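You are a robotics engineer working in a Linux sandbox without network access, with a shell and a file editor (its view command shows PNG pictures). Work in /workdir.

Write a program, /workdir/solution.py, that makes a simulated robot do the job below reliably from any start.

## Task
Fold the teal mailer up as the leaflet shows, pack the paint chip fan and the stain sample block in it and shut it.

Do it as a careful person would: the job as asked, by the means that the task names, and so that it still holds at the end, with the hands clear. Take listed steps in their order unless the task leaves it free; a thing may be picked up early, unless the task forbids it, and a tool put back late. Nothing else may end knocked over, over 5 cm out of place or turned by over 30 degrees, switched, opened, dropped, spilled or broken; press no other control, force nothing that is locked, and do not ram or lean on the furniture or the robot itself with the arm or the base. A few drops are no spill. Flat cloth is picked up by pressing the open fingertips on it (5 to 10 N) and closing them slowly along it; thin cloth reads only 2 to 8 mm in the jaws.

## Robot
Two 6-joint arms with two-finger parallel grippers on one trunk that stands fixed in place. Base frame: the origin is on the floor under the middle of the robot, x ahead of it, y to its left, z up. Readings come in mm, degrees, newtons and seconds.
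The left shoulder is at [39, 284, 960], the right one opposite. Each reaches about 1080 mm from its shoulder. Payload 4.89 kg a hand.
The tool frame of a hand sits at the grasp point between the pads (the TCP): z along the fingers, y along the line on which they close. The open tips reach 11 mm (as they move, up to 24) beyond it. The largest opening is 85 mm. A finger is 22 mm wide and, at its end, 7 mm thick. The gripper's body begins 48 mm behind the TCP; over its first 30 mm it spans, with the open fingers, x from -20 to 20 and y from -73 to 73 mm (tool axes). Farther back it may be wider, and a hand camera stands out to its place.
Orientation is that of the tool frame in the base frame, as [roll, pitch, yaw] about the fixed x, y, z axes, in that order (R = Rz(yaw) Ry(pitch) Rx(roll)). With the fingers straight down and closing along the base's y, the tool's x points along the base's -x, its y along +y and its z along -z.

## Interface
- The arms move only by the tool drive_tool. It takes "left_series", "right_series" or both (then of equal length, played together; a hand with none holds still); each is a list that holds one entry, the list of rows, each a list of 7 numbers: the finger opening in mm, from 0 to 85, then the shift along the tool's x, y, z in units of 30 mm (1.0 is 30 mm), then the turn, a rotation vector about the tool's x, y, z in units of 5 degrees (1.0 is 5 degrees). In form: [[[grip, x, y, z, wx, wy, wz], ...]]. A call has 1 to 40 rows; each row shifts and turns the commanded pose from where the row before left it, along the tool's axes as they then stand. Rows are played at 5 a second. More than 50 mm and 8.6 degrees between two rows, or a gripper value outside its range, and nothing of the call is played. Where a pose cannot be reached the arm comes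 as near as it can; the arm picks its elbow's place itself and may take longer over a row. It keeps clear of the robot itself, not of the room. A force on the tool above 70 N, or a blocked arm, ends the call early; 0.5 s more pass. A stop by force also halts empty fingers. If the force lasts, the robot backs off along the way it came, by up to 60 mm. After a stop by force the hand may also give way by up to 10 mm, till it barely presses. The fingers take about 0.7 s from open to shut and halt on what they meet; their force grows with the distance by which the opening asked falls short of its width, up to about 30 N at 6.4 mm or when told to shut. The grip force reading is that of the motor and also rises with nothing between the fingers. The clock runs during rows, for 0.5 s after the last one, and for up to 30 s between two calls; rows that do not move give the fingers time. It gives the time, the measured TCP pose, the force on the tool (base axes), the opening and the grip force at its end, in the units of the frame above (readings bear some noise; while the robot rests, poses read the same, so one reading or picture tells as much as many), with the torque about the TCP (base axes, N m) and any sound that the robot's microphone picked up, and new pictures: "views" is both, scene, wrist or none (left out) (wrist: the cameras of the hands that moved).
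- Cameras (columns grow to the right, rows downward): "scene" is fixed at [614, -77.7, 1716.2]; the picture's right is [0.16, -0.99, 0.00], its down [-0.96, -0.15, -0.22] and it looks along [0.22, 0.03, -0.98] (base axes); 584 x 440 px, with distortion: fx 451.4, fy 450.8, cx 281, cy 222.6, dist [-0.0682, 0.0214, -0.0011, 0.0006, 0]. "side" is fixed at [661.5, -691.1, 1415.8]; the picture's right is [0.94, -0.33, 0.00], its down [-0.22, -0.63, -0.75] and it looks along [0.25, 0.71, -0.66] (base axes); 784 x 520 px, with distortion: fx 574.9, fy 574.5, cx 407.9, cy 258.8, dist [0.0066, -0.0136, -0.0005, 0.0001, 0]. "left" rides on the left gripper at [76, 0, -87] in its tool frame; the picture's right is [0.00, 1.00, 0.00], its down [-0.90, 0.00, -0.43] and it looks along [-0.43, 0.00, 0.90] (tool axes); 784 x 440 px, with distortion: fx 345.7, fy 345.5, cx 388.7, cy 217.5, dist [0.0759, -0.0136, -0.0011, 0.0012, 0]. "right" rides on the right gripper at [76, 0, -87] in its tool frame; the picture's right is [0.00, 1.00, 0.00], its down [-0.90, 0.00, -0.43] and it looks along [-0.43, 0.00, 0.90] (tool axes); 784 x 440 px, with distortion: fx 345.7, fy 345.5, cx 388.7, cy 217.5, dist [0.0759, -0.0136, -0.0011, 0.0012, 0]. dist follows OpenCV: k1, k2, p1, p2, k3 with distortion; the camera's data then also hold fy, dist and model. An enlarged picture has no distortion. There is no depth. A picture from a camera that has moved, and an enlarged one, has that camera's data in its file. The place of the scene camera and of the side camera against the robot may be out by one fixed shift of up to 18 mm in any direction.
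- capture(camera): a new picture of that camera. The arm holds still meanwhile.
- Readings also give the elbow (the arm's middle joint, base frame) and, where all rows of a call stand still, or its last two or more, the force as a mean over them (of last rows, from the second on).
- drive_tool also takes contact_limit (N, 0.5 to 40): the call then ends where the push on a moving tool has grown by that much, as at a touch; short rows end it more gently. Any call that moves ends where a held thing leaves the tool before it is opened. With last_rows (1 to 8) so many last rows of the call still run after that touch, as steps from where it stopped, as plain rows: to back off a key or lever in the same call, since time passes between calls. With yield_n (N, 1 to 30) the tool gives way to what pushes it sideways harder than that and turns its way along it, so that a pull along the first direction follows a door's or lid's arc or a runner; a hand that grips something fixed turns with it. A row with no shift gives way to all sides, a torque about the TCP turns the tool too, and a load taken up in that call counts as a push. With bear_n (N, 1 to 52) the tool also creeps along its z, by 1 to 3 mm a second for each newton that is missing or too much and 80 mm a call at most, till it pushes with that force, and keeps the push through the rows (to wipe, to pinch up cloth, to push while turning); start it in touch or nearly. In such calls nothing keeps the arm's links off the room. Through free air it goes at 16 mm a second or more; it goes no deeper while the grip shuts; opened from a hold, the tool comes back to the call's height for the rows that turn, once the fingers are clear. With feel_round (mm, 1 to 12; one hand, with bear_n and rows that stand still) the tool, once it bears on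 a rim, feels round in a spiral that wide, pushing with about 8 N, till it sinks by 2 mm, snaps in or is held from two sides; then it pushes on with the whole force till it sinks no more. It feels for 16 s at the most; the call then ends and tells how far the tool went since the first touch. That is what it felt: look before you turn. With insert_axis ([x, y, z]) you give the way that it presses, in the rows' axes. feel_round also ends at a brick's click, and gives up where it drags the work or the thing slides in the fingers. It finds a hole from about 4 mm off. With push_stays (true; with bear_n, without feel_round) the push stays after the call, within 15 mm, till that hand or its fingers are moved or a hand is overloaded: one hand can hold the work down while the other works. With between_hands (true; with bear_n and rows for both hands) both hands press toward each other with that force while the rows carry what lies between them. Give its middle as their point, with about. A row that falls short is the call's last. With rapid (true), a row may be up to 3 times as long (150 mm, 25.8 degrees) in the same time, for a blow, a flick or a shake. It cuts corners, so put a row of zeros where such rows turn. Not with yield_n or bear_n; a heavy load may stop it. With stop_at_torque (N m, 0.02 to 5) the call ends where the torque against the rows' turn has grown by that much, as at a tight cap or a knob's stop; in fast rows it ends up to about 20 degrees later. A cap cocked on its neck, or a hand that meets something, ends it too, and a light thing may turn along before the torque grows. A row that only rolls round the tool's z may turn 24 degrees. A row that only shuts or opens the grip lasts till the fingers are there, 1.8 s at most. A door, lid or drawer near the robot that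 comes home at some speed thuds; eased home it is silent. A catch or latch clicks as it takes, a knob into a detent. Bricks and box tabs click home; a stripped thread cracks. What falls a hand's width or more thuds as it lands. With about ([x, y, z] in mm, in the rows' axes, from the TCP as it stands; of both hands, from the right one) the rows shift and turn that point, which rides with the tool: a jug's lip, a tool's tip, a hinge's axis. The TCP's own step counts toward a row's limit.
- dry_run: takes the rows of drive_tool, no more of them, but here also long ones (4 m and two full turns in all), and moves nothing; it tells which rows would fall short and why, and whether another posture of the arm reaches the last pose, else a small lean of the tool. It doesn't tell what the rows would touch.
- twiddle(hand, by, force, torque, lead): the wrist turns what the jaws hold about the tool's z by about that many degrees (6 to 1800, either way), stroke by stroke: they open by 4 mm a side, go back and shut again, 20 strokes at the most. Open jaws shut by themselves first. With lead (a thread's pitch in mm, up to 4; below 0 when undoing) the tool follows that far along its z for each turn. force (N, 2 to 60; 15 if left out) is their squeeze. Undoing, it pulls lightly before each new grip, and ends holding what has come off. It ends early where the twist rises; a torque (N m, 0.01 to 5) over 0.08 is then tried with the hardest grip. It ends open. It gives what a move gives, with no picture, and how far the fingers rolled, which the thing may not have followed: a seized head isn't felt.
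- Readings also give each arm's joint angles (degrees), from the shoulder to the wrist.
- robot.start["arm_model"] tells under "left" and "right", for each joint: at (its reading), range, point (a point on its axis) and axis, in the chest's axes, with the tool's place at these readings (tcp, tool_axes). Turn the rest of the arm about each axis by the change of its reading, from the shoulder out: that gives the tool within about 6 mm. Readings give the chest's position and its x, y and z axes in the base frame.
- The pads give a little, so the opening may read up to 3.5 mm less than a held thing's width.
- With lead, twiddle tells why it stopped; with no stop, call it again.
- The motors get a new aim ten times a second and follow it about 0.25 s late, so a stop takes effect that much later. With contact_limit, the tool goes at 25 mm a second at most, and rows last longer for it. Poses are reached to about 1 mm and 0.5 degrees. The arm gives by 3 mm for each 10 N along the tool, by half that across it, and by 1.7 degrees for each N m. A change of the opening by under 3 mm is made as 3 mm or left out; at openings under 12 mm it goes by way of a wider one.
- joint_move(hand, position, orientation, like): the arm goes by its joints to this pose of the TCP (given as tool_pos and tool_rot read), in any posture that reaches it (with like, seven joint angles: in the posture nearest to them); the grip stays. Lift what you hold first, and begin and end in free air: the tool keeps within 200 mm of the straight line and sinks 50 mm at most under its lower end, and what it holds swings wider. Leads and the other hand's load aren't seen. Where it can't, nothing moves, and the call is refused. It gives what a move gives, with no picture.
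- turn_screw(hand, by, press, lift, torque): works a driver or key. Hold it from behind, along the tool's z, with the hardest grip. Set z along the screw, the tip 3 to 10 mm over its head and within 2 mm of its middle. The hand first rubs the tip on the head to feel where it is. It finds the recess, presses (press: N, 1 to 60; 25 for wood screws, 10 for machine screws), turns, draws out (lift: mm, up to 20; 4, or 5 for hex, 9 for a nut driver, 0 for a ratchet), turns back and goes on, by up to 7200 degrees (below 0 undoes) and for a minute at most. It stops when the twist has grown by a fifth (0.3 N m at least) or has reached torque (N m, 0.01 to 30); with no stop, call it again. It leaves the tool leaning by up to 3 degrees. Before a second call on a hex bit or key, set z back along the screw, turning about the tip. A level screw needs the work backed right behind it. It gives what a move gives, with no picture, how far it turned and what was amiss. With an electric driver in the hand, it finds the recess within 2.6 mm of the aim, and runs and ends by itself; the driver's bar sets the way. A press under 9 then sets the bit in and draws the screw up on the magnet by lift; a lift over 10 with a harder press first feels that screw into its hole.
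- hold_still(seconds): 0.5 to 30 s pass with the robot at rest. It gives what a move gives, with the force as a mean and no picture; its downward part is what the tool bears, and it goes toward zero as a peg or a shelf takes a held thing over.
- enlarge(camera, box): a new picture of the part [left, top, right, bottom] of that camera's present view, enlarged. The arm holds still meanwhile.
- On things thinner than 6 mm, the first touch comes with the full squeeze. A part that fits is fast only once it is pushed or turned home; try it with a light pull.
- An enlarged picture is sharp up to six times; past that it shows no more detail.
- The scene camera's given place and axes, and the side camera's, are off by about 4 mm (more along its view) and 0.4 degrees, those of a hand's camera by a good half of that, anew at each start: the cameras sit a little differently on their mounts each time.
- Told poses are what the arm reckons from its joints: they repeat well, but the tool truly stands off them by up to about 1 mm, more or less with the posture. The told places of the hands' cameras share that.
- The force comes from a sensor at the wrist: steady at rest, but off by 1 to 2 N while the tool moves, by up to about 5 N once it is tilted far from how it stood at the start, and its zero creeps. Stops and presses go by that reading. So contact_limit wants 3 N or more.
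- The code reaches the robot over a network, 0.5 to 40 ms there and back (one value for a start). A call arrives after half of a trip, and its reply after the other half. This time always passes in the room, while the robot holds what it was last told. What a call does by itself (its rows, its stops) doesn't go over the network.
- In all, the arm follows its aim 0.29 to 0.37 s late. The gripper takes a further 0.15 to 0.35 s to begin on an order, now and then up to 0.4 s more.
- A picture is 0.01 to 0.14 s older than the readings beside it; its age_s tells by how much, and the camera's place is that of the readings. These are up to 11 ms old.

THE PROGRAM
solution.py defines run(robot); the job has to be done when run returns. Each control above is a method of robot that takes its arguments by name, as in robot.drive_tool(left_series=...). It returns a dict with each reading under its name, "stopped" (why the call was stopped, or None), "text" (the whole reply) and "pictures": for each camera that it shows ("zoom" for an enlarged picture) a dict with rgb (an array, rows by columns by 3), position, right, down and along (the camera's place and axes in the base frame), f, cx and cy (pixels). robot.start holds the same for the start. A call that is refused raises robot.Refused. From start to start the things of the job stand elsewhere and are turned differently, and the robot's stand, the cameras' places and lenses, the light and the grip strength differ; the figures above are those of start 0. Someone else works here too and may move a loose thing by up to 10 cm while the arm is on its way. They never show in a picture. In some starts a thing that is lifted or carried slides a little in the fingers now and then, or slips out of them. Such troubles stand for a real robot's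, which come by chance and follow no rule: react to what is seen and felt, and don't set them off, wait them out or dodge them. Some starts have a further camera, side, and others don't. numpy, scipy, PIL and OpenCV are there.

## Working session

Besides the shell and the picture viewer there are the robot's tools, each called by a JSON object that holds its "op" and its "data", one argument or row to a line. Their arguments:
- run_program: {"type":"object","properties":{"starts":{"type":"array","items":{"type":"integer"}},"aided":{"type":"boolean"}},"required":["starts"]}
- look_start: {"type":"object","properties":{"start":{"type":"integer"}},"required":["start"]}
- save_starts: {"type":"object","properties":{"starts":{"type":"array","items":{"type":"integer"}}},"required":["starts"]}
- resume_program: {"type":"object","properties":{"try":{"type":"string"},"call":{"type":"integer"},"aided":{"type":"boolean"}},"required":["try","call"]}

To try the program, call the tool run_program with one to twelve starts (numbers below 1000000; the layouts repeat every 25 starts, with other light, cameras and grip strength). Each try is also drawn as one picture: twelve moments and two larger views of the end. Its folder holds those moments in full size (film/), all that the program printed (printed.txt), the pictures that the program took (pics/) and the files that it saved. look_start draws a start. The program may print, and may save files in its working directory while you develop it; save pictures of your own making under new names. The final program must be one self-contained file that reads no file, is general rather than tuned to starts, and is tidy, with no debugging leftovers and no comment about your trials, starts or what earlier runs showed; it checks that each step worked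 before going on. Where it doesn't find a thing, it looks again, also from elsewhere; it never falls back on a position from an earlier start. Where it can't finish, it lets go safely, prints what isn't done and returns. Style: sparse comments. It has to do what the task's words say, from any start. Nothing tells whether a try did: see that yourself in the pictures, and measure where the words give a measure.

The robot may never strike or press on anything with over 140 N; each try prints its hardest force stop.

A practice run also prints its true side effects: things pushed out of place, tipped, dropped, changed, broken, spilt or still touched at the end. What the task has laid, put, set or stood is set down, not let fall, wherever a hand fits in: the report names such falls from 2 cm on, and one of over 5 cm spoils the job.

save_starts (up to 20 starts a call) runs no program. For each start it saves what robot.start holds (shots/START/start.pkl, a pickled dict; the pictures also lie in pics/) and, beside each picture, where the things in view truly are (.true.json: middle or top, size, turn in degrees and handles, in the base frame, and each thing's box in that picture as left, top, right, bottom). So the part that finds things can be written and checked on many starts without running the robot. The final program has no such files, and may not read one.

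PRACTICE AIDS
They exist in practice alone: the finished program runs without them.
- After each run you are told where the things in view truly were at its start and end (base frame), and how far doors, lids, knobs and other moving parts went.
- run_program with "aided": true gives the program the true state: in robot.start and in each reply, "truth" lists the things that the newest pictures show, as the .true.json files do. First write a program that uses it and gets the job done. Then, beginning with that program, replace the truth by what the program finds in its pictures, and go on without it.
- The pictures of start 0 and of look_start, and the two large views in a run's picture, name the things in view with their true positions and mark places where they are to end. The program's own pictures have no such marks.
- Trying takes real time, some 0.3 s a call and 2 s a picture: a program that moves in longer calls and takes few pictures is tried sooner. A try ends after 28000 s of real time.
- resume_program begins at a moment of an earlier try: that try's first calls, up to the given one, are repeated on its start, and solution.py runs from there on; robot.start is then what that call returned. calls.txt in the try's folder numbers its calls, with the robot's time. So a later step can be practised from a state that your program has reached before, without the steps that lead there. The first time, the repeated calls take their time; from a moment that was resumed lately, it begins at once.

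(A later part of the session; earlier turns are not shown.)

```bash
cd /workdir; ls; ls dev runs; cat dev/core.py
```

```text
dev
pics
runs
shots
solution.py
start0
dev:
check.py
core.py
e1.py
e2.py
e3.py
e4.py
e5.py
edge.py
geo.py
lib0.py
mont.py
poses.pkl
rect.npy
sheet0.png
sheet1.png
sheet2.png
summ.py
tail.py
v.png

runs:
003_start4
004_start11
005_start13
006_start13
007_start13
008_start13
009_start13
010_start13
011_start11
012_start11
013_start13
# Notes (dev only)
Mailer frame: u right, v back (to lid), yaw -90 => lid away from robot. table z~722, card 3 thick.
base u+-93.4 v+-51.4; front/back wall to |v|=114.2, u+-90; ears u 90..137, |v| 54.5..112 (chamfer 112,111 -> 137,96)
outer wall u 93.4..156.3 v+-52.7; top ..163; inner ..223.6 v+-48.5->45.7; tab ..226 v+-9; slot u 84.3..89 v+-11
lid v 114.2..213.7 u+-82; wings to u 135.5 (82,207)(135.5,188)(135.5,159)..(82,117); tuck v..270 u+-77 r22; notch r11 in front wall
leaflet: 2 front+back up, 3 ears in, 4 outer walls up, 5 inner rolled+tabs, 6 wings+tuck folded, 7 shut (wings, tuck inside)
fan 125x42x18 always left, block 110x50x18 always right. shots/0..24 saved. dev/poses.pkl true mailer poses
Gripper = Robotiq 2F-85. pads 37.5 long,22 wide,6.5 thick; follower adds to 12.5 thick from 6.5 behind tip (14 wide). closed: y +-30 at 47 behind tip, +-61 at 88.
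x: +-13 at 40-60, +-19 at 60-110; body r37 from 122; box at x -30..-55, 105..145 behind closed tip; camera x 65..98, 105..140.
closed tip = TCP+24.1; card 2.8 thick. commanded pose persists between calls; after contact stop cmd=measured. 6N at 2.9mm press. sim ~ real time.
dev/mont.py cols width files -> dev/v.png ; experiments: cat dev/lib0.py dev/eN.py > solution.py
Plain press >~10N relaxes by itself to 2N after the call (cmd pose changes!) -> use bear_n+push_stays. mu finger~1, table~0.4
true yaws: 0 -125.8; 1 -119.5; 2 -72.1; 3 -147.5; 4 -68.4; 5 113.9; 6 114.2; 7 152; 8 -59.6; 9 -73.1; 10 -134.2; 11 -89.2; 12 -55.2; 13 -101.3; 14 -65; 15 22.1; 16 -120.6; 17 -53.7; 18 -29.7; 19 -76.2; 20 -53.2; 21 131.2; 22 -51.6; 23 -9.2; 24 -106.1
from collections import namedtuple

import cv2
import numpy as np
from scipy.spatial.transform import Rotation

X, Y, Z = np.eye(3)
HAND = {1: "right", -1: "left"}
CARD = 2.8
Pose = namedtuple("Pose", "p R w")


class Trouble(Exception):
    pass


def unit(v):
    v = np.asarray(v, float)
    return v / np.linalg.norm(v)


def rot(axis, degrees):
    return Rotation.from_rotvec(unit(axis) * np.radians(degrees)).as_matrix()


def span(a, b, step):
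    return np.linspace(a, b, int(np.ceil(abs(b - a) / step)) + 1)


# ---------------------------------------------------------------- the mailer
# Mailer frame: x to its right, y towards the lid, z up from the bench; mm.

def make_panels():
    """name: (parent, point on the crease, axis of the fold, outline on the flat blank)"""
    def both(half):
        return half + [(-x, y) for x, y in half[::-1]]

    panels = {
        "base": (None, None, None, both([(93.4, -51.4), (93.4, 51.4)])),
        "front": ("base", (0, -51.4), -X, both([(90, -114.2), (90, -51.4)])),
        "back": ("base", (0, 51.4), X, both([(90, 51.4), (90, 114.2)])),
        "lid": ("back", (0, 114.2), X, both([(82, 114.2), (82, 213.7)])),
        "tuck": ("lid", (0, 213.7), X,
                 both([(77, 213.7), (77, 248), (75.3, 256.4), (70.6, 263.6), (63.4, 268.3), (55, 270)])),
    }
    ear = [(90, 54.5), (133.5, 54.5), (137, 58), (137, 96), (112, 110.5), (90, 112)]
    sides = {
        "front_ear": ("front", 90, [(x, -y) for x, y in ear]),
        "back_ear": ("back", 90, ear),
        "wing": ("lid", 82, [(82, 117), (92, 118.5), (105, 125), (120, 138.5), (135.5, 159), (135.5, 188), (82, 207)]),
        "outer": ("base", 93.4, [(93.4, -52.7), (156.3, -52.7), (156.3, 52.7), (93.4, 52.7)]),
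        "top": ("outer", 156.3, [(156.3, -48.7), (163, -48.7), (163, 48.7), (156.3, 48.7)]),
        "inner": ("top", 163, [(163, -48.5), (223.6, -45.7), (223.6, 45.7), (163, 48.5)]),
    }
    for s in (1, -1):
        for name, (parent, x, outline) in sides.items():
            parent = (parent, s) if parent in sides else parent
            panels[name, s] = (parent, (s * x, 0), -s * Y, [(s * x, y) for x, y in outline])
    return {k: (*v[:3], np.array(v[3], float)) for k, v in panels.items()}


PANELS = make_panels()


def panel_frames(angles):
    """Rotation and shift that carry each panel from the flat blank to its folded place."""
    frames = {}
    for name, (parent, point, axis, _) in PANELS.items():
        if parent is None:
            frames[name] = np.eye(3), np.zeros(3)
            continue
        R, t = frames[parent]
        turn = cv2.Rodrigues(axis * np.radians(angles.get(name, 0.0)))[0]
        hinge = np.array([*point, CARD / 2])
        frames[name] = R @ turn, t + R @ (hinge - turn @ hinge)
    return frames


def inside(outline, points):
    edge = np.roll(outline, -1, 0) - outline
    d = points[:, None, :2] - outline
    side = edge[:, 0] * d[..., 1] - edge[:, 1] * d[..., 0]
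    return (side >= 0).all(1) | (side <= 0).all(1)


# ---------------------------------------------------------------- hand poses

def reach(width):
    """How far the fingertips stand beyond the TCP at this opening."""
    return 24.1 + 0.97 * (np.sqrt(57.15 ** 2 - (width / 2 - 5.6) ** 2) - 56.88)


def aim(wrist, camera=-Y):
    """Tool axes with the wrist in the one direction from the tips and the camera towards the other."""
    z = -unit(wrist)
    x = unit(camera - z * (z @ camera))
    return np.stack([x, np.cross(z, x), z], 1)


def lean(right=0.0, back=0.0):
    return unit([np.tan(np.radians(right)), np.tan(np.radians(back)), 1])


def tips_at(point, R, width=0.0):
    return Pose(np.asarray(point, float) - R[:, 2] * reach(width), R, width)


def finger_points(width):
    """Points on the edges of both fingers, in tool axes from the middle between the tips."""
    pad = [(x, y, -z) for x in (-11, 11) for y in (0, 6.5) for z in range(0, 38, 2)]
    back = [(x, 12.5, -z) for x in (-7, 7) for z in range(7, 42, 2)]
    one = np.array(pad + back) + [0, width / 2, 0]
    return np.vstack([one, one * [1, -1, 1]])


def standing(x, y, z, R, width=0.0):
    """Fingers whose lowest point is at height z."""
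    return tips_at([x, y, z - (finger_points(width) @ R[2]).min()], R, width)


def against(panel, at, angles, R, gap=0.0):
    """Shut fingers touching the outer face of a panel near the place `at` of the flat blank."""
    F, t = panel_frames(angles)[panel]
    points = finger_points(0) @ R.T @ F + [*at, 0]
    depth = points[inside(PANELS[panel][3], points), 2].max()
    return tips_at(F @ [*at, -depth - gap] + t, R)


def astride(panel, at, angles, wrist, camera, width):
    """Jaws on both faces of a panel; the directions are those of the flat blank."""
    F, t = panel_frames(angles)[panel]
    return Pose(F @ ([*at, CARD / 2] + unit(wrist) * reach(CARD)) + t, F @ aim(wrist, camera), width)


def shifted(pose, by, width=None):
    return Pose(pose.p + np.asarray(by, float), pose.R, pose.w if width is None else width)


def drawn_back(pose, by, width=None):
    return shifted(pose, -pose.R[:, 2] * by, width)


class Place:
    """A level frame on the bench."""

    def __init__(self, origin, yaw):
        self.origin, self.yaw, self.R = np.array(origin, float), float(yaw), rot(Z, yaw)

    def point(self, p):
        return self.origin + np.asarray(p, float) @ self.R.T

    def local(self, p):
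        return (np.asarray(p, float) - self.origin) @ self.R

    def pose(self, pose):
        return Pose(self.point(pose.p), self.R @ pose.R, pose.w)


# ---------------------------------------------------------------- the arms

class Arms:
    def __init__(self, robot):
        self.robot, self.reply = robot, robot.start
        self.goal = {s: self.measured(s) for s in HAND}

    def read(self, s, name):
        return np.array(self.reply[f"{HAND[s]}_{name}"], float)

    def measured(self, s):
        R = Rotation.from_euler("xyz", self.read(s, "tool_rot"), degrees=True).as_matrix()
        return Pose(self.read(s, "tool_pos"), R, float(np.clip(self.read(s, "width"), 0, 85)))

    def force(self, s):
        return self.read(s, "mean force" if f"{HAND[s]}_mean force" in self.reply else "ft_force")

    def rows(self, paths, step, turn):
        rows, poses = {s: [] for s in paths}, {s: [self.goal[s]] for s in paths}
        for i in range(max(map(len, paths.values()))):
            legs = {}
            for s, path in paths.items():
                a, b = poses[s][-1], path[min(i, len(path) - 1)]
                legs[s] = a, b, Rotation.from_matrix(a.R.T @ b.R).as_rotvec(degrees=True)
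            n = max(int(max(np.linalg.norm(b.p - a.p) / step, np.linalg.norm(v) / turn) - 1e-6) + 1
                    for a, b, v in legs.values())
            for s, (a, b, v) in legs.items():
                shift, dR = (b.p - a.p) / n, Rotation.from_rotvec(v / n, degrees=True).as_matrix()
                for k in range(1, n + 1):
                    last = poses[s][-1]
                    width = b.w if abs(b.w - a.w) < 1e-6 or k == n else a.w + (b.w - a.w) * k / n
                    rows[s].append([float(x) for x in (width, *(last.R.T @ shift / 30), *(v / n / 5))])
                    poses[s].append(Pose(last.p + shift, last.R @ dR, width))
        return rows, poses

    def move(self, paths, step=40.0, turn=8.0, **options):
        """Drive one or both hands through their poses; tells whether a touch ended the move."""
        rows, poses = self.rows(paths, step, turn)
        for first in range(0, len(next(iter(rows.values()))), 40):
            series = {f"{HAND[s]}_series": [rows[s][first:first + 40]] for s in paths}
            self.reply = self.robot.drive_tool(**series, **options)
            stopped = self.reply["stopped"]
            for s in paths:
                self.goal[s] = poses[s][:first + 41][-1]
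                if stopped or "bear_n" in options:
                    self.goal[s] = self.measured(s)._replace(w=self.goal[s].w)
            if stopped and "as much as was asked" in stopped:
                return True
            if stopped:
                raise Trouble(stopped)
        return False

    def settle(self, s, rows=2, **options):
        return self.move({s: [self.goal[s]] * rows}, **options)
```

```bash
cd /workdir; cat dev/check.py; cat dev/lib0.py; cat dev/e5.py; cat dev/tail.py
```

```text
"""Offline clearance checker: exec'd after the program's code; replaces Arms.move."""
import pickle
from PIL import Image, ImageDraw
AM=pickle.load(open('/workdir/shots/13/start.pkl','rb'))['arm_model']
def obox(c,h,R=np.eye(3)): return (np.array(c,float),np.array(h,float),R)
def link(a,b,hx,ht):
    a=np.array([0,*a]);b=np.array([0,*b]);d=unit(b-a)
    return obox((a+b)/2,[hx,ht,np.linalg.norm(b-a)/2+ht*.7],np.stack([X,np.cross(d,X),d],1))
def hand_boxes(w):
    t=reach(w);h=w/2;B=[]
    yd=np.interp(w,[0,40,85],[55.7,61,62]);zd=np.interp(w,[0,40,85],[-64.5,-74,-88])
    for s in(1,-1):
        B+=[('tip',obox([0,s*(h+3.25),t-18.75],[11,3.25,18.75])),('tip',obox([0,s*(h+9.5),t-24],[7,3,17.5])),
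            ('knuckle',obox([0,s*(h+14),t-48],[13,13,6])),('knuckle',link((s*(h+24),t-51),(s*yd,zd),17,5.5)),('knuckle',link((s*(h+7.6),t-47),(s*13,-79),19,6))]
    B+=[('body',obox([0,0,-74],[17,34,25])),('body',obox([0,0,-150],[37,26,53])),('body',obox([0,0,-150],[26,37,53])),('backbox',obox([-43,0,-101],[12.5,16,21])),('cam',obox([80,0,-99],[15,15,15],rot(Y,-25))),('cam',obox([52,0,-113],[20,6,6],rot(Y,-25)))]
    return B
def sdf(b,P):
    q=abs((P-b[0])@b[2])-b[1]; return np.linalg.norm(np.maximum(q,0),axis=1)+np.minimum(q.max(1),0)
CO=np.array([(a,b,c) for a in(-1,1) for b in(-1,1) for c in(-1,1)])
GR=np.array([(a,b,c) for a in(-1,0,1) for b in(-1,0,1) for c in(-1,-.5,0,.5,1)])
def world_boxes(P): return [(n,(P.p+P.R@b[0],b[1],P.R@b[2])) for n,b in hand_boxes(P.w)]
def fk(s,q):
    m=AM[HAND[s]];R=np.eye(3);t=np.zeros(3);pts=[];ax=[]
    for i in(0,1,3,4,5,6):
        p=np.array(m['point'][i]);a=np.array(m['axis'][i]);pts.append(R@p+t);ax.append(R@a)
        r=cv2.Rodrigues(unit(a)*np.radians(q[len(pts)-1]-m['at'][i]))[0];t=t+R@(p-r@p);R=R@r
    o=np.array([0,0,960.])
    return R@m['tcp']+t+o,R@np.array(m['tool_axes']).T,np.array(pts)+o,np.array(ax)
def ik(s,P,q):
    q=np.array(q,float)
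    for it in range(40):
        p,R,pts,ax=fk(s,q);e=np.r_[P.p-p,200*Rotation.from_matrix(P.R@R.T).as_rotvec()]
        if np.linalg.norm(e)<.3:break
        J=np.vstack([np.cross(ax,p-pts).T,200*ax.T]);d=np.degrees(J.T@np.linalg.solve(J@J.T+25*np.eye(6),e));q+=d*min(1,15/abs(d).max())
    return q,np.linalg.norm(e),pts
def arm_spheres(pts,ax1):
    el,w1,w2,w3=pts[2],pts[3],pts[4],pts[5]
    return np.array([a+(b-a)*f for a,b in((el,w1),(w1,w2),(w2,w3)) for f in np.linspace(0,1,8)])
def samples(o):
    e=np.roll(o,-1,0);P=[a+(b-a)*f for a,b in zip(o,e) for f in np.arange(0,1,3/max(3,np.linalg.norm(b-a)))]
    g=np.mgrid[o[:,0].min():o[:,0].max():6,o[:,1].min():o[:,1].max():6].reshape(2,-1).T
    P=np.vstack([P,g[inside(o,g)]]);return np.c_[P,np.full(len(P),1.4)]
SAMP={k:samples(v[3]) for k,v in PANELS.items()}
def nm(k): return k if isinstance(k,str) else k[0]+'+-'[k[1]<0]
class Check:
    def __init__(s,place,edge): s.place=place;s.edge=edge;s.angles={};s.q={k:[AM[HAND[k]]['at'][i] for i in(0,1,3,4,5,6)] for k in HAND};s.shots=[];s.pre=(np.eye(3),np.zeros(3))
    def one(s,poses,angles):
        out={};F=panel_frames(angles);pre=angles.get('pre',(np.eye(3),np.zeros(3)))
        pts={k:s.place.point((SAMP[k]@F[k][0].T+F[k][1])@pre[0].T+pre[1]) for k in PANELS};allp=np.vstack(list(pts.values()));own=sum([[k]*len(v) for k,v in pts.items()],[])
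        WB={h:world_boxes(P) for h,P in poses.items()};S={}
        def put(k,v): out[k]=min(out.get(k,1e9),v)
        for h,P in poses.items():
            L=HAND[h][0].upper()
            s.q[h],e,jp=ik(h,P,s.q[h]);S[h]=arm_spheres(jp,None);q=s.q[h]
            lim=min(175-abs(q[5]),q[4]-12,168-q[4],q[3]+66,273-q[3],q[2]-10,164-q[2],112-q[1],q[1]+95)
            put(f'{L} joint',lim if e<1 else -99)
            put(f'{L} arm/table',min([p[2]-722-55 for p in S[h] if p[0]>s.edge-55]+[99]))
            for n,b in WB[h]:
                d=sdf(b,allp)-1.4
                for i in np.nonzero(d<8)[0]: put(f'{L} {n}/{nm(own[i])}',d[i])
                c=b[0]+(GR*b[1])@b[2].T;dx=s.edge-c[:,0];dz=c[:,2]-722
                put(f'{L} {n}/table',np.where((dx>0)&(dz>0),np.hypot(dx,dz),np.maximum(dx,dz)).min())
            allh=np.vstack([S[h]+55*X]+[b[0]+(CO*b[1])@b[2].T for n,b in WB[h]]);allh=allh[allh[:,2]<722+330]
            if len(allh): put(f'{L} leaflet',(s.edge+450+0.35*np.minimum(allh[:,2]-722,266)-allh[:,0]).min())
        for a,b in((1,-1),(-1,1)):
            c=np.vstack([x[0]+(GR*x[1])@x[2].T for n,x in WB[a]])
            for n,x in WB[b]: put('hands',sdf(x,c).min());put('arms',sdf(x,S[a]).min()-50)
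        put('arms',np.linalg.norm(S[1][:,None]-S[-1],axis=2).min()-100)
        return out,(F,pre,WB)
    def run(s,tag,seq):
        worst={}
        for i,(poses,angles) in enumerate(seq):
            o,sc=s.one(poses,angles)
            for k,v in o.items():
                if v<worst.get(k,(1e9,))[0]:worst[k]=(v,i)
        lim=lambda k: 25 if k in('hands','arms') or 'leaflet' in k else 6
        print(f'{tag}[{len(seq)}]:',', '.join(f'{k} {v:.0f}@{i}' for k,(v,i) in worst.items() if v<lim(k)))
        s.shots.append((tag,sc,s.place))
    def draw(s,which=None,views=((60,25),(5,10))):
        shots=[x for i,x in enumerate(s.shots) if which is None or i in which or x[0] in which];n=len(shots)*len(views);cols=min(n,4)
        im=Image.new('RGB',(400*cols,330*((n+cols-1)//cols)),'white');k=0
        for tag,(F,pre,WB),place in shots:
            polys=[((np.c_[v[3],np.full(len(v[3]),1.4)]@F[key][0].T+F[key][1])@pre[0].T+pre[1],(40,160,160)) for key,v in PANELS.items()]
            for h in WB:
                for nme,b in WB[h]:
                    c=place.local(b[0]+(CO*b[1])@b[2].T)
                    polys+=[(c[list(f)],(200,90,90) if h>0 else(110,110,210)) for f in((0,1,3,2),(4,5,7,6),(0,1,5,4),(2,3,7,6),(0,2,6,4),(1,3,7,5))]
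            for az,el in views:
                V=rot(X,el)@rot(Z,-az);t=Image.new('RGBA',(400,330),'white');d=ImageDraw.Draw(t)
                for P,col in sorted(polys,key=lambda x:-(x[0]@V.T)[:,1].mean()):
                    Q=P@V.T;d.polygon([(200+.8*x,265-.8*z) for x,y,z in Q],fill=col,outline='black')
                d.text((3,3),tag,fill='black');im.paste(t,(400*(k%cols),330*(k//cols)));k+=1
        im.save('/workdir/dev/v.png')
import numpy as np, time, pickle
from PIL import Image
from scipy.spatial.transform import Rotation as Rot
np.set_printoptions(suppress=True,precision=1,linewidth=200)
def unit(v):
    v=np.asarray(v,float); return v/np.linalg.norm(v)
def rot(axis,deg): return Rot.from_rotvec(unit(axis)*np.radians(deg)).as_matrix()
def frame(z,x):
    z=unit(z); x=np.asarray(x,float); x=unit(x-z*(x@z)); return np.stack([x,np.cross(z,x),z],1)
X,Y,Z=np.eye(3)
SH={'front wall':'F','back wall':'B','lid':'L','tuck flap':'T','left lid wing':'lW','right lid wing':'rW','left front ear':'lFE','right front ear':'rFE','left back ear':'lBE','right back ear':'rBE','left outer wall':'lO','right outer wall':'rO','left wall top':'lT','right wall top':'rT','left inner wall':'lI','right inner wall':'rI'}
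class Rig:
    def __init__(s,robot):
        s.robot=robot; s.r=robot.start; s.cmd={}; s.grip={}; s.n=0; s.T={}
        for h in('left','right'):
            s.cmd[h]=s.pose(h); s.grip[h]=float(np.clip(s.r[h+'_width'],0,85))
            if s.grip[h]<5: s.grip[h]=0
        s.take(s.r)
    def take(s,r):
        s.T={t['name']:t for t in r.get('truth') or []}
    def pose(s,h): return np.array(s.r[h+'_tool_pos'],float),Rot.from_euler('xyz',s.r[h+'_tool_rot'],degrees=True).as_matrix()
    def box(s):
        m=s.T['teal mailer']; s.c=np.array(m['centre'],float); s.c[2]=722; s.B=rot(Z,m['yaw'])
    def w(s,p,R,g=None): return (s.c+s.B@np.array(p,float),s.B@R,g)
    def go(s,left=None,right=None,step=40,turn=8,**kw):
        paths={h:p for h,p in(('left',left),('right',right)) if p}
        cur={h:s.cmd[h] for h in paths}; rows={h:[] for h in paths}; at={h:[] for h in paths}; g=dict(s.grip)
        for i in range(max(map(len,paths.values()))):
            tg={h:p[min(i,len(p)-1)] for h,p in paths.items()}
            rv={h:Rot.from_matrix(cur[h][1].T@tg[h][1]).as_rotvec() for h in paths}
            n=max(int(np.ceil(max(np.linalg.norm(tg[h][0]-cur[h][0])/step,np.degrees(np.linalg.norm(rv[h]))/turn,1e-3))) for h in paths)
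            for h in paths:
                if tg[h][2] is not None: g[h]=tg[h][2]
                p,R=cur[h]; d=(tg[h][0]-p)/n; dR=Rot.from_rotvec(rv[h]/n).as_matrix()
                for k in range(n):
                    rows[h].append([float(g[h]),*map(float,R.T@d/30),*map(float,np.degrees(rv[h])/n/5)]); p=p+d; R=R@dR; at[h].append((p,R))
                cur[h]=(p,R)
        N=len(next(iter(rows.values())))
        for a in range(0,N,40):
            s.r=s.robot.drive_tool(**{h+'_series':[rows[h][a:a+40]] for h in paths},**kw); s.n+=1; s.take(s.r)
            for h in paths:
                s.grip[h]=rows[h][a:a+40][-1][0]
                s.cmd[h]=s.pose(h) if s.r['stopped'] or 'bear_n' in kw else at[h][a:a+40][-1]
            if s.r['stopped']:
                if 'as was asked' not in s.r['stopped']: s.log('ABORT '+s.r['stopped'][:120]); raise SystemExit
                break
        return s.r
    def log(s,tag='',hands=('left','right')):
        o=f'[{s.n} t{s.r["clock"]:.0f}] {tag}'
        for h in hands:
            p,R=s.pose(h); o+=f' | {h[0]} {s.B.T@(p-s.c)} e{s.B.T@(p-s.cmd[h][0])} F{s.B.T@np.array(s.r[h+"_ft_force"])} w{s.r[h+"_width"]}'
        m=s.T.get('teal mailer')
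        if m: o+=f' | box {m["centre"]} {m["yaw"]} t{m["tilt"]} '+' '.join(f'{SH[n[12:]]}={t["now"]:.0f}' for n,t in sorted(s.T.items()) if 'now' in t and abs(t['now'])>0.5)
        print(o)
    def zoom(s,name,cam,P,rad):
        c=s.cams[cam]; d=np.array(P)-c['position']; z=d@c['along']; x=d@c['right']/z*c['f']+c['cx']; y=d@c['down']/z*c['f']+c['cy']; r=rad/z*c['f']
        H,W=c['rgb'].shape[:2]
        q=s.robot.enlarge(camera=cam,box=[int(max(0,x-r*W/H)),int(max(0,y-r)),int(min(W,x+r*W/H)),int(min(H,y+r))]); s.n+=1
        Image.fromarray(q['pictures']['zoom']['rgb']).save(name+'.png'); return q
def reach(w): return 24.1+0.97*(np.sqrt(57.15**2-(w/2-5.6)**2)-56.88)
def ang(g,n): return g.T['teal mailer '+n]['now'] if 'teal mailer '+n in g.T else float('nan')
def still(g,h,n=2): return [g.cmd[h]+(None,)]*n
def hold(g,h,P,R,w=0,F=25,up=60):
    P=np.array(P,float); T=lambda z: g.w(P+Z*z-R[:,2]*reach(w),R,w)
    g.go(**{h:[T(up),T(10)]}); g.go(**{h:[T(-6)]},step=2,contact_limit=4)
    g.go(**{h:still(g,h,8)},bear_n=F,push_stays=True,insert_axis=list(g.cmd[h][1].T@-Z))
def force(g,h): return g.B.T@np.array(g.r.get(h+'_mean force',g.r[h+'_ft_force']))
def up(g,h,d=60): p,R=g.cmd[h]; g.go(**{h:[(p+Z*d,R,None)]})
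def run(robot):
    g=Rig(robot); g.box(); g.c[2]=721.7; D=frame(-Z,-Y)
    g.go(left=[g.w([0,30,80],D,85),g.w([0,30,20],D,85)])
    g.go(left=[g.w([0,30,5],D)],step=2,contact_limit=4); g.log('touch',['left'])
    for F,d,a in((4,30,0),(10,-30,0),(4,0,25),(10,0,-25),(10,0,11)):
        g.go(left=still(g,'left',5),bear_n=F)
        p,R=g.cmd['left']
        g.go(left=[(p+X*d,rot(Z,a)@R,None)]*2,step=6,turn=4,bear_n=F); g.log(f'drag {F} {d} {a}',['left']); print(g.r['left_tool_rot'],g.r['left_wrist_torque'])
    up(g,'left'); g.go(left=still(g,'left'),views='scene'); g.box(); g.c[2]=721.7
    DL=frame(rot(Y,-30)@-Z,-Y)
    hold(g,'left',[0,0,2.8],DL); g.box(); g.c[2]=721.7; g.log('held',['left'])
    out=-Y; H=np.array([35,-51.4,1.4]); W=50
    def pose(lean,P):
        l=np.radians(lean); zt=-(Z*np.cos(l)+out*np.sin(l))
        R=frame(zt,X); o=R[:,1]*np.sign(R[:,1]@out); return g.w(P-o*W/2-zt*reach(W),R,W)
    def F():
        t=ang(g,'front wall'); f=force(g,'right')-f0; a=np.radians(t)
        return f'{t:.1f}(N{-f[1]*np.cos(a)+f[2]*np.sin(a):.1f} T{-f[2]*np.cos(a)-f[1]*np.sin(a):.1f})'
    P=H+out*72; P[2]=0; l0=7
    g.go(right=[pose(l0,P+Z*100+out*10),pose(l0,P+Z*8)]+[pose(l0,P+Z*8)]*2); f0=force(g,'right')
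    g.go(right=[pose(l0,P-Z*4)],step=2,contact_limit=3)
    P[2]=-4+(g.pose('right')[0]-pose(l0,P-Z*4)[0])[2]+0.2; P[1]=-114.2; print(P)
    o=[]
    for a in(0,3,6,9,12,15,20,25,30,35,40,45,50):
        t=np.radians(a); Q=P+out*((62.8-6)*np.cos(t)-62.8)+Z*(62.8-6)*np.sin(t)
        g.go(right=[pose(l0+min(a,45),Q)]*3); o.append(f'{a}:'+F())
        if a>5 and ang(g,'front wall')<a*.3: break
    print(' '.join(o)); g.log()
    g.go(right=[pose(l0+min(a,45),Q+out*25+Z*10)]); print('rest',F())
_run=run
def run(robot):
    try: _run(robot)
    except SystemExit: pass
```

View /workdir/start0/pics/000_side.png

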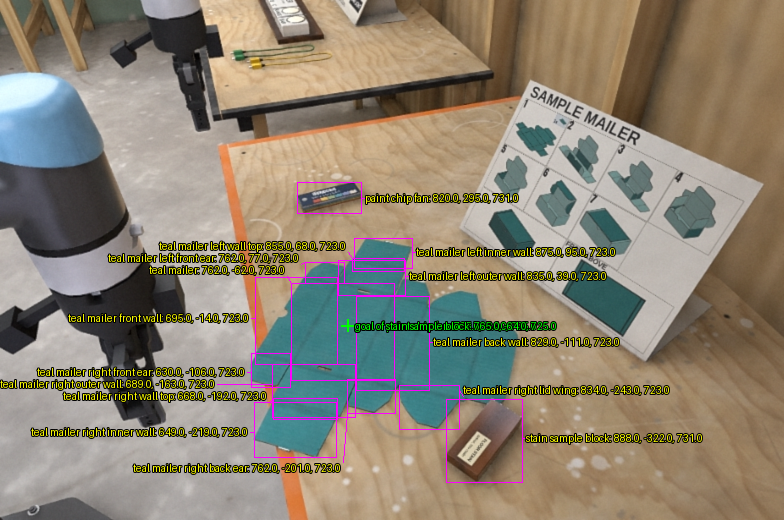

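```bash
cd /workdir; ls pics runs/*/ | head -120; cat shots/13/pics/000_scene.true.json | head -c 3500
```

```text
pics:

runs/003_start4/:
calls.txt
film.png
printed.txt
solution.py
z0.png
z1.png
z2.png
z3.png
z4.png
z5.png
z6.png
z7.png
z8.png

runs/004_start11/:
calls.txt
film.png
printed.txt
solution.py
z0.png
z1.png
z2.png
z3.png

runs/005_start13/:
calls.txt
film.png
printed.txt
solution.py

runs/006_start13/:
calls.txt
film
film.png
pics
printed.txt
solution.py

runs/007_start13/:
calls.txt
film
film.png
pics
printed.txt
solution.py

runs/008_start13/:
calls.txt
film
film.png
pics
printed.txt
solution.py

runs/009_start13/:
calls.txt
film
film.png
printed.txt
solution.py

runs/010_start13/:
calls.txt
film
film.png
printed.txt
solution.py

runs/011_start11/:
calls.txt
film
film.png
pics
printed.txt
solution.py

runs/012_start11/:
calls.txt
film
film.png
pics
printed.txt
solution.py

runs/013_start13/:
calls.txt
film
film.png
pics
printed.txt
solution.py
{"time_s": 0.0, "things": [{"name": "teal mailer", "centre": [760.0, 0.0, 723.0], "size": [186.0, 103.0, 3.0], "yaw": -101.0, "tilt": 0, "foot_top_z": [722.0, 725.0], "box": [243, 175, 324, 255]}, {"name": "paint chip fan", "centre": [800.0, 293.0, 731.0], "size": [125.0, 42.0, 18.0], "yaw": -37.0, "tilt": 0, "foot_top_z": [722.0, 739.0], "box": [178, 122, 229, 150]}, {"name": "teal mailer inside", "top": [764.0, -1.0, 725.0], "size": [142.0, 76.0], "yaw": -101.0}, {"name": "stain sample block", "centre": [787.0, -381.0, 731.0], "size": [110.0, 50.0, 18.0], "yaw": 10.0, "tilt": 0, "foot_top_z": [722.0, 740.0], "box": [397, 273, 437, 324]}, {"name": "teal mailer left inner wall", "centre": [798.0, 190.0, 723.0], "handles": [[803.0, 213.0, 723.0]], "moves": "turns", "axis": [0.98, -0.2, 0.0], "pivot": [792.0, 160.0,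 723.0], "now": -0.0, "shut_open": [90.0, 0.0], "box": [212, 141, 256, 178]}, {"name": "teal mailer left wall top", "centre": [791.0, 157.0, 723.0], "moves": "turns", "axis": [0.98, -0.2, 0.0], "pivot": [791.0, 153.0, 723.0], "now": -0.0, "shut_open": [90.0, 0.0], "box": [226, 157, 258, 181]}, {"name": "teal mailer left front ear", "centre": [702.0, 126.0, 723.0], "handles": [[709.0, 142.0, 723.0]], "moves": "turns", "axis": [0.98, -0.2, 0.0], "pivot": [695.0, 104.0, 723.0], "now": -0.0, "shut_open": [90.0, 0.0], "box": [218, 189, 242, 215]}, {"name": "teal mailer left outer wall", "centre": [784.0, 122.0, 723.0], "moves": "turns", "axis": [0.98, -0.2, 0.0], "pivot": [778.0, 91.0, 723.0], "now": -0.0, "shut_open": [90.0, 0.0], "box": [226, 157, 274, 199]}, {"name": "teal mailer left back ear", "centre": [862.0, 94.0, 723.0], "handles": [[862.0, 111.0, 723.0]], "moves": "turns", "axis": [0.98, -0.2, 0.0], "pivot": [860.0, 72.0, 723.0], "now": 0.0, "shut_open": [90.0, 0.0], "box": [265, 152, 292, 174]}, {"name": "teal mailer front wall", "centre": [679.0, 16.0, 723.0], "moves": "turns", "axis": [0.2, 0.98, 0.0], "pivot": [710.0, 10.0, 723.0], "now": 0.0, "shut_open": [90.0, 0.0], "box": [224, 200, 291, 269]}, {"name": "teal mailer left lid wing", "centre": [942.0, 71.0, 723.0], "handles": [[956.0, 91.0, 723.0]], "moves": "turns", "axis": [0.98, -0.2, 0.0], "pivot": [936.0, 48.0, 723.0], "now": 0.0, "shut_open": [90.0, 0.0], "box": [292, 132, 323, 162]}, {"name": "teal mailer back wall", "centre": [842.0, -17.0, 723.0], "moves": "turns", "axis": [-0.2, -0.98, 0.0], "pivot": [811.0, -10.0, 723.0], "now": -0.0, "shut_open": [90.0, 0.0], "box": [275, 161, 341, 227]}]}
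```

```bash
cd /workdir; cat runs/012_start11/printed.txt | cut -c1-900; cat dev/e4.py; cat dev/edge.py
```

```text
[2 t4] touch | l [-0.3 39.6 14.1] e[0. 0. 0.] F[-0.1 -0.3  1.1] w85.2 | box [692.0, -45.0, 723.0] -89.0 t0 
[3 t7] drag | l [-0.9  3.8 13.8] e[0. 0. 0.] F[-0.5  2.2  6.7] w85.6 | box [663.0, -46.0, 723.0] -88.0 t0 
[7 t14] hold | l [-29.9  33.7  26.7] e[0. 0. 0.] F[-2.2 -7.8 23.3] w0.0 | box [663.0, -46.0, 723.0] -88.0 t0 
[8 t18] under | r [  34.4 -128.2  -17.2] e[-0.6 -0.6  0.2] F[-4.2 -1.6  2.9] w0.0 | box [663.0, -46.0, 723.0] -88.0 t0 
15 -5:0.0(T0.0) 5:5.4(T1.9) 15:8.6(T2.9) 15:8.6(T2.7) 5:5.7(T0.9) -5:1.3(T-0.4) -10:1.3(T-0.2) -10:1.3(T-0.2)
30 10:8.1(T2.3) 20:9.1(T3.5) 30:10.8(T1.7) 30:10.8(T0.5) 20:8.9(T0.5) 10:8.4(T0.1) -5:1.2(T-0.4) -10:1.2(T-0.3)
50 30:11.2(T3.3) 40:11.2(T3.8) 50:14.2(T4.5) 50:14.2(T4.1) 40:11.3(T2.6) 30:9.7(T-0.3) 15:8.2(T1.4) -10:1.2(T-0.2)
70 50:14.3(T4.8) 60:24.0(T2.5) 70:37.8(T4.8) 70:37.8(T4.4) 60:32.8(T1.7) 50:31.1(T0.4) 35:29.6(T0.4) 10:17.6(T-0.2)
90 70:55.9(T3.2) 80:67.4(T3.9) 90:80.3(T2.7) 90:80.3(T2.5) 80:75.1(T1.3) 70:65.2(T0.6) 55:51.3(T-0.0) 30:42.3(T-0.6)
110 90:82.6(T2.1) 100:93.0(T1.5) 110:102.9(T1.0) 110:102.9(T0.8) 100:94.1(T0.2) 90:84.5(T-0.0) 75:69.8(T-0.3) 50:56.2(T-0.9)
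130 110:103.3(T0.7) 120:113.1(T0.5) 130:123.5(T0.2) 130:123.6(T-0.1) 120:113.8(T-1.3) 110:104.6(T-1.0) 95:90.1(T-0.4) 70:69.2(T-0.8)
150 130:125.0(T-0.1) 140:135.3(T1.0) 150:143.2(T8.3) 150:143.5(T6.2) 140:136.2(T-1.5) 130:126.1(T-2.0) 115:110.3(T-1.5) 90:85.3(T-1.3)
[72 t133]  | l [-29.7  36.5  26.7] e[0.2 2.8 0. ] F[ 0.   1.1 24.8] w0.0 | r [ 34.3 -71.8  72.9] e[-0.7 -0.4  0.6] F[-1.3 -0.2  1.2] w0.0 | box [666.0, -47.0, 723.0] -87.0 t0 F=85 lFE=-6 rFE=-6
82.0(T-0.9)
82.0(T-0.9)
82.0(T-1.0)
82.0(T-1.0)
def under(g,H,out,r,ang,lean,w=0):
    # front tip edge of the pad side touches the flap's outer face at radius r
    a=np.radians(ang); l=np.radians(lean)
    d=out*np.cos(a)+Z*np.sin(a); n=out*np.sin(a)-Z*np.cos(a)
    C=np.array(H,float)+d*r+n*1.4
    zt=-(Z*np.cos(l)+out*np.sin(l)); R=frame(zt,out*np.cos(l)-Z*np.sin(l))
    return g.w(C+R[:,0]*11-zt*24.1,R,w)
def run(robot):
    g=Rig(robot); g.box(); g.cams=robot.start['pictures']; g.B=rot(Z,-89.2); g.c[2]=721.7
    DL=frame(rot(X,-20)@rot(Y,-25)@-Z,-Y)
    D=frame(-Z,-Y)
    g.go(left=[g.w([0,40,80],D,85),g.w([0,40,20],D,85)])
    g.go(left=[g.w([0,40,5],D)],step=2,contact_limit=4); g.log('touch',['left'])
    p,R=g.cmd['left']
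    g.go(left=[(p,R,None)]*3+[(p-X*38,R,None)]+[(p-X*38,R,None)],step=8,bear_n=6); g.log('drag',['left'])
    p,R=g.cmd['left']; g.go(left=[(p+Z*50,R,None)])
    g.box(); g.B=rot(Z,-89.2); g.c[2]=721.7
    g.go(left=[g.w([-30,35,80],DL,0),g.w([-30,35,32],DL,0)])
    g.go(left=[g.w([-30,35,15],DL)],step=2,contact_limit=4)
    g.go(left=[g.cmd['left']+(None,)]*10,bear_n=25,push_stays=True,insert_axis=list(g.cmd['left'][1].T@-Z)); g.log('hold',['left'])
    g.box(); g.B=rot(Z,-89.2); g.c[2]=721.7
    H=[35,-51.4,1.4]
    lean=lambda a: np.clip(110-a,-20,80)
    U=lambda a,r=52: under(g,H,-Y,r,a,lean(a))
    g.go(right=[U(20,130),U(-8,100),U(-12,52)],views='both'); g.log('under',['right'])
    def F():
        t=g.T['teal mailer front wall']['now']; f=g.B.T@np.array(g.r.get('right_mean force',g.r['right_ft_force']))-f0; a=np.radians(t)
        return f'{t:.1f}(T{-f[2]*np.cos(a)-f[1]*np.sin(a):.1f})'
    f0=g.B.T@np.array(g.r['right_ft_force'])
    cur=-12
    for top in(15,30,50,70,90,110,130,150):
        o=[]
        for a in (top-20,top-10,top,top,top-10,top-20,top-35,top-60):
            a=max(a,-10)
            g.go(right=[U(b) for b in np.linspace(cur,a,int(abs(a-cur)/8)+2)[1:]]+[U(a)]*3); cur=a; o.append(f'{a}:{F()}')
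        print(top,' '.join(o))
    g.log()
    g.go(right=[U(70,90)],views='both')
    for k in range(4):
        g.r=robot.hold_still(seconds=8); g.take(g.r); print(F())
import pickle,numpy as np,cv2
def ground(c,px,z):
    K=np.array([[c['f'],0,c['cx']],[0,c.get('fy',c['f']),c['cy']],[0,0,1]])
    n=cv2.undistortPoints(np.array(px,'f8').reshape(-1,1,2),K,np.array(c.get('dist',np.zeros(5)),float)).reshape(-1,2)
    d=n[:,:1]*c['right']+n[:,1:]*c['down']+c['along']
    return c['position']+d*((z-c['position'][2])/d[:,2])[:,None]
for s in range(25):
    d=pickle.load(open(f'shots/{s}/start.pkl','rb')); o=[]
    for k in('scene','left','right'):
        c=d['pictures'][k]; h=cv2.cvtColor(c['rgb'],cv2.COLOR_RGB2HSV)
        ys,xs=np.nonzero((h[...,0]<16)&(h[...,0]>4)&(h[...,1]>165)&(h[...,2]>90))
        if len(xs)<50: continue
        P=ground(c,np.c_[xs,ys],722); P=P[(abs(P[:,1])<450)&(P[:,0]>500)&(P[:,0]<680)]
        if len(P)<50: continue
        for it in range(5):
            a=np.polyfit(P[:,1],P[:,0],1); r=P[:,0]-np.polyval(a,P[:,1]); P=P[abs(r)<max(14,2*r.std())]
        r=P[:,0]-np.polyval(a,P[:,1])
        o.append(f'{k} x{a[1]+np.percentile(r,1):.0f}..{a[1]+np.percentile(r,99):.0f} {np.degrees(a[0]):.1f}')
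    print(s,o)
```

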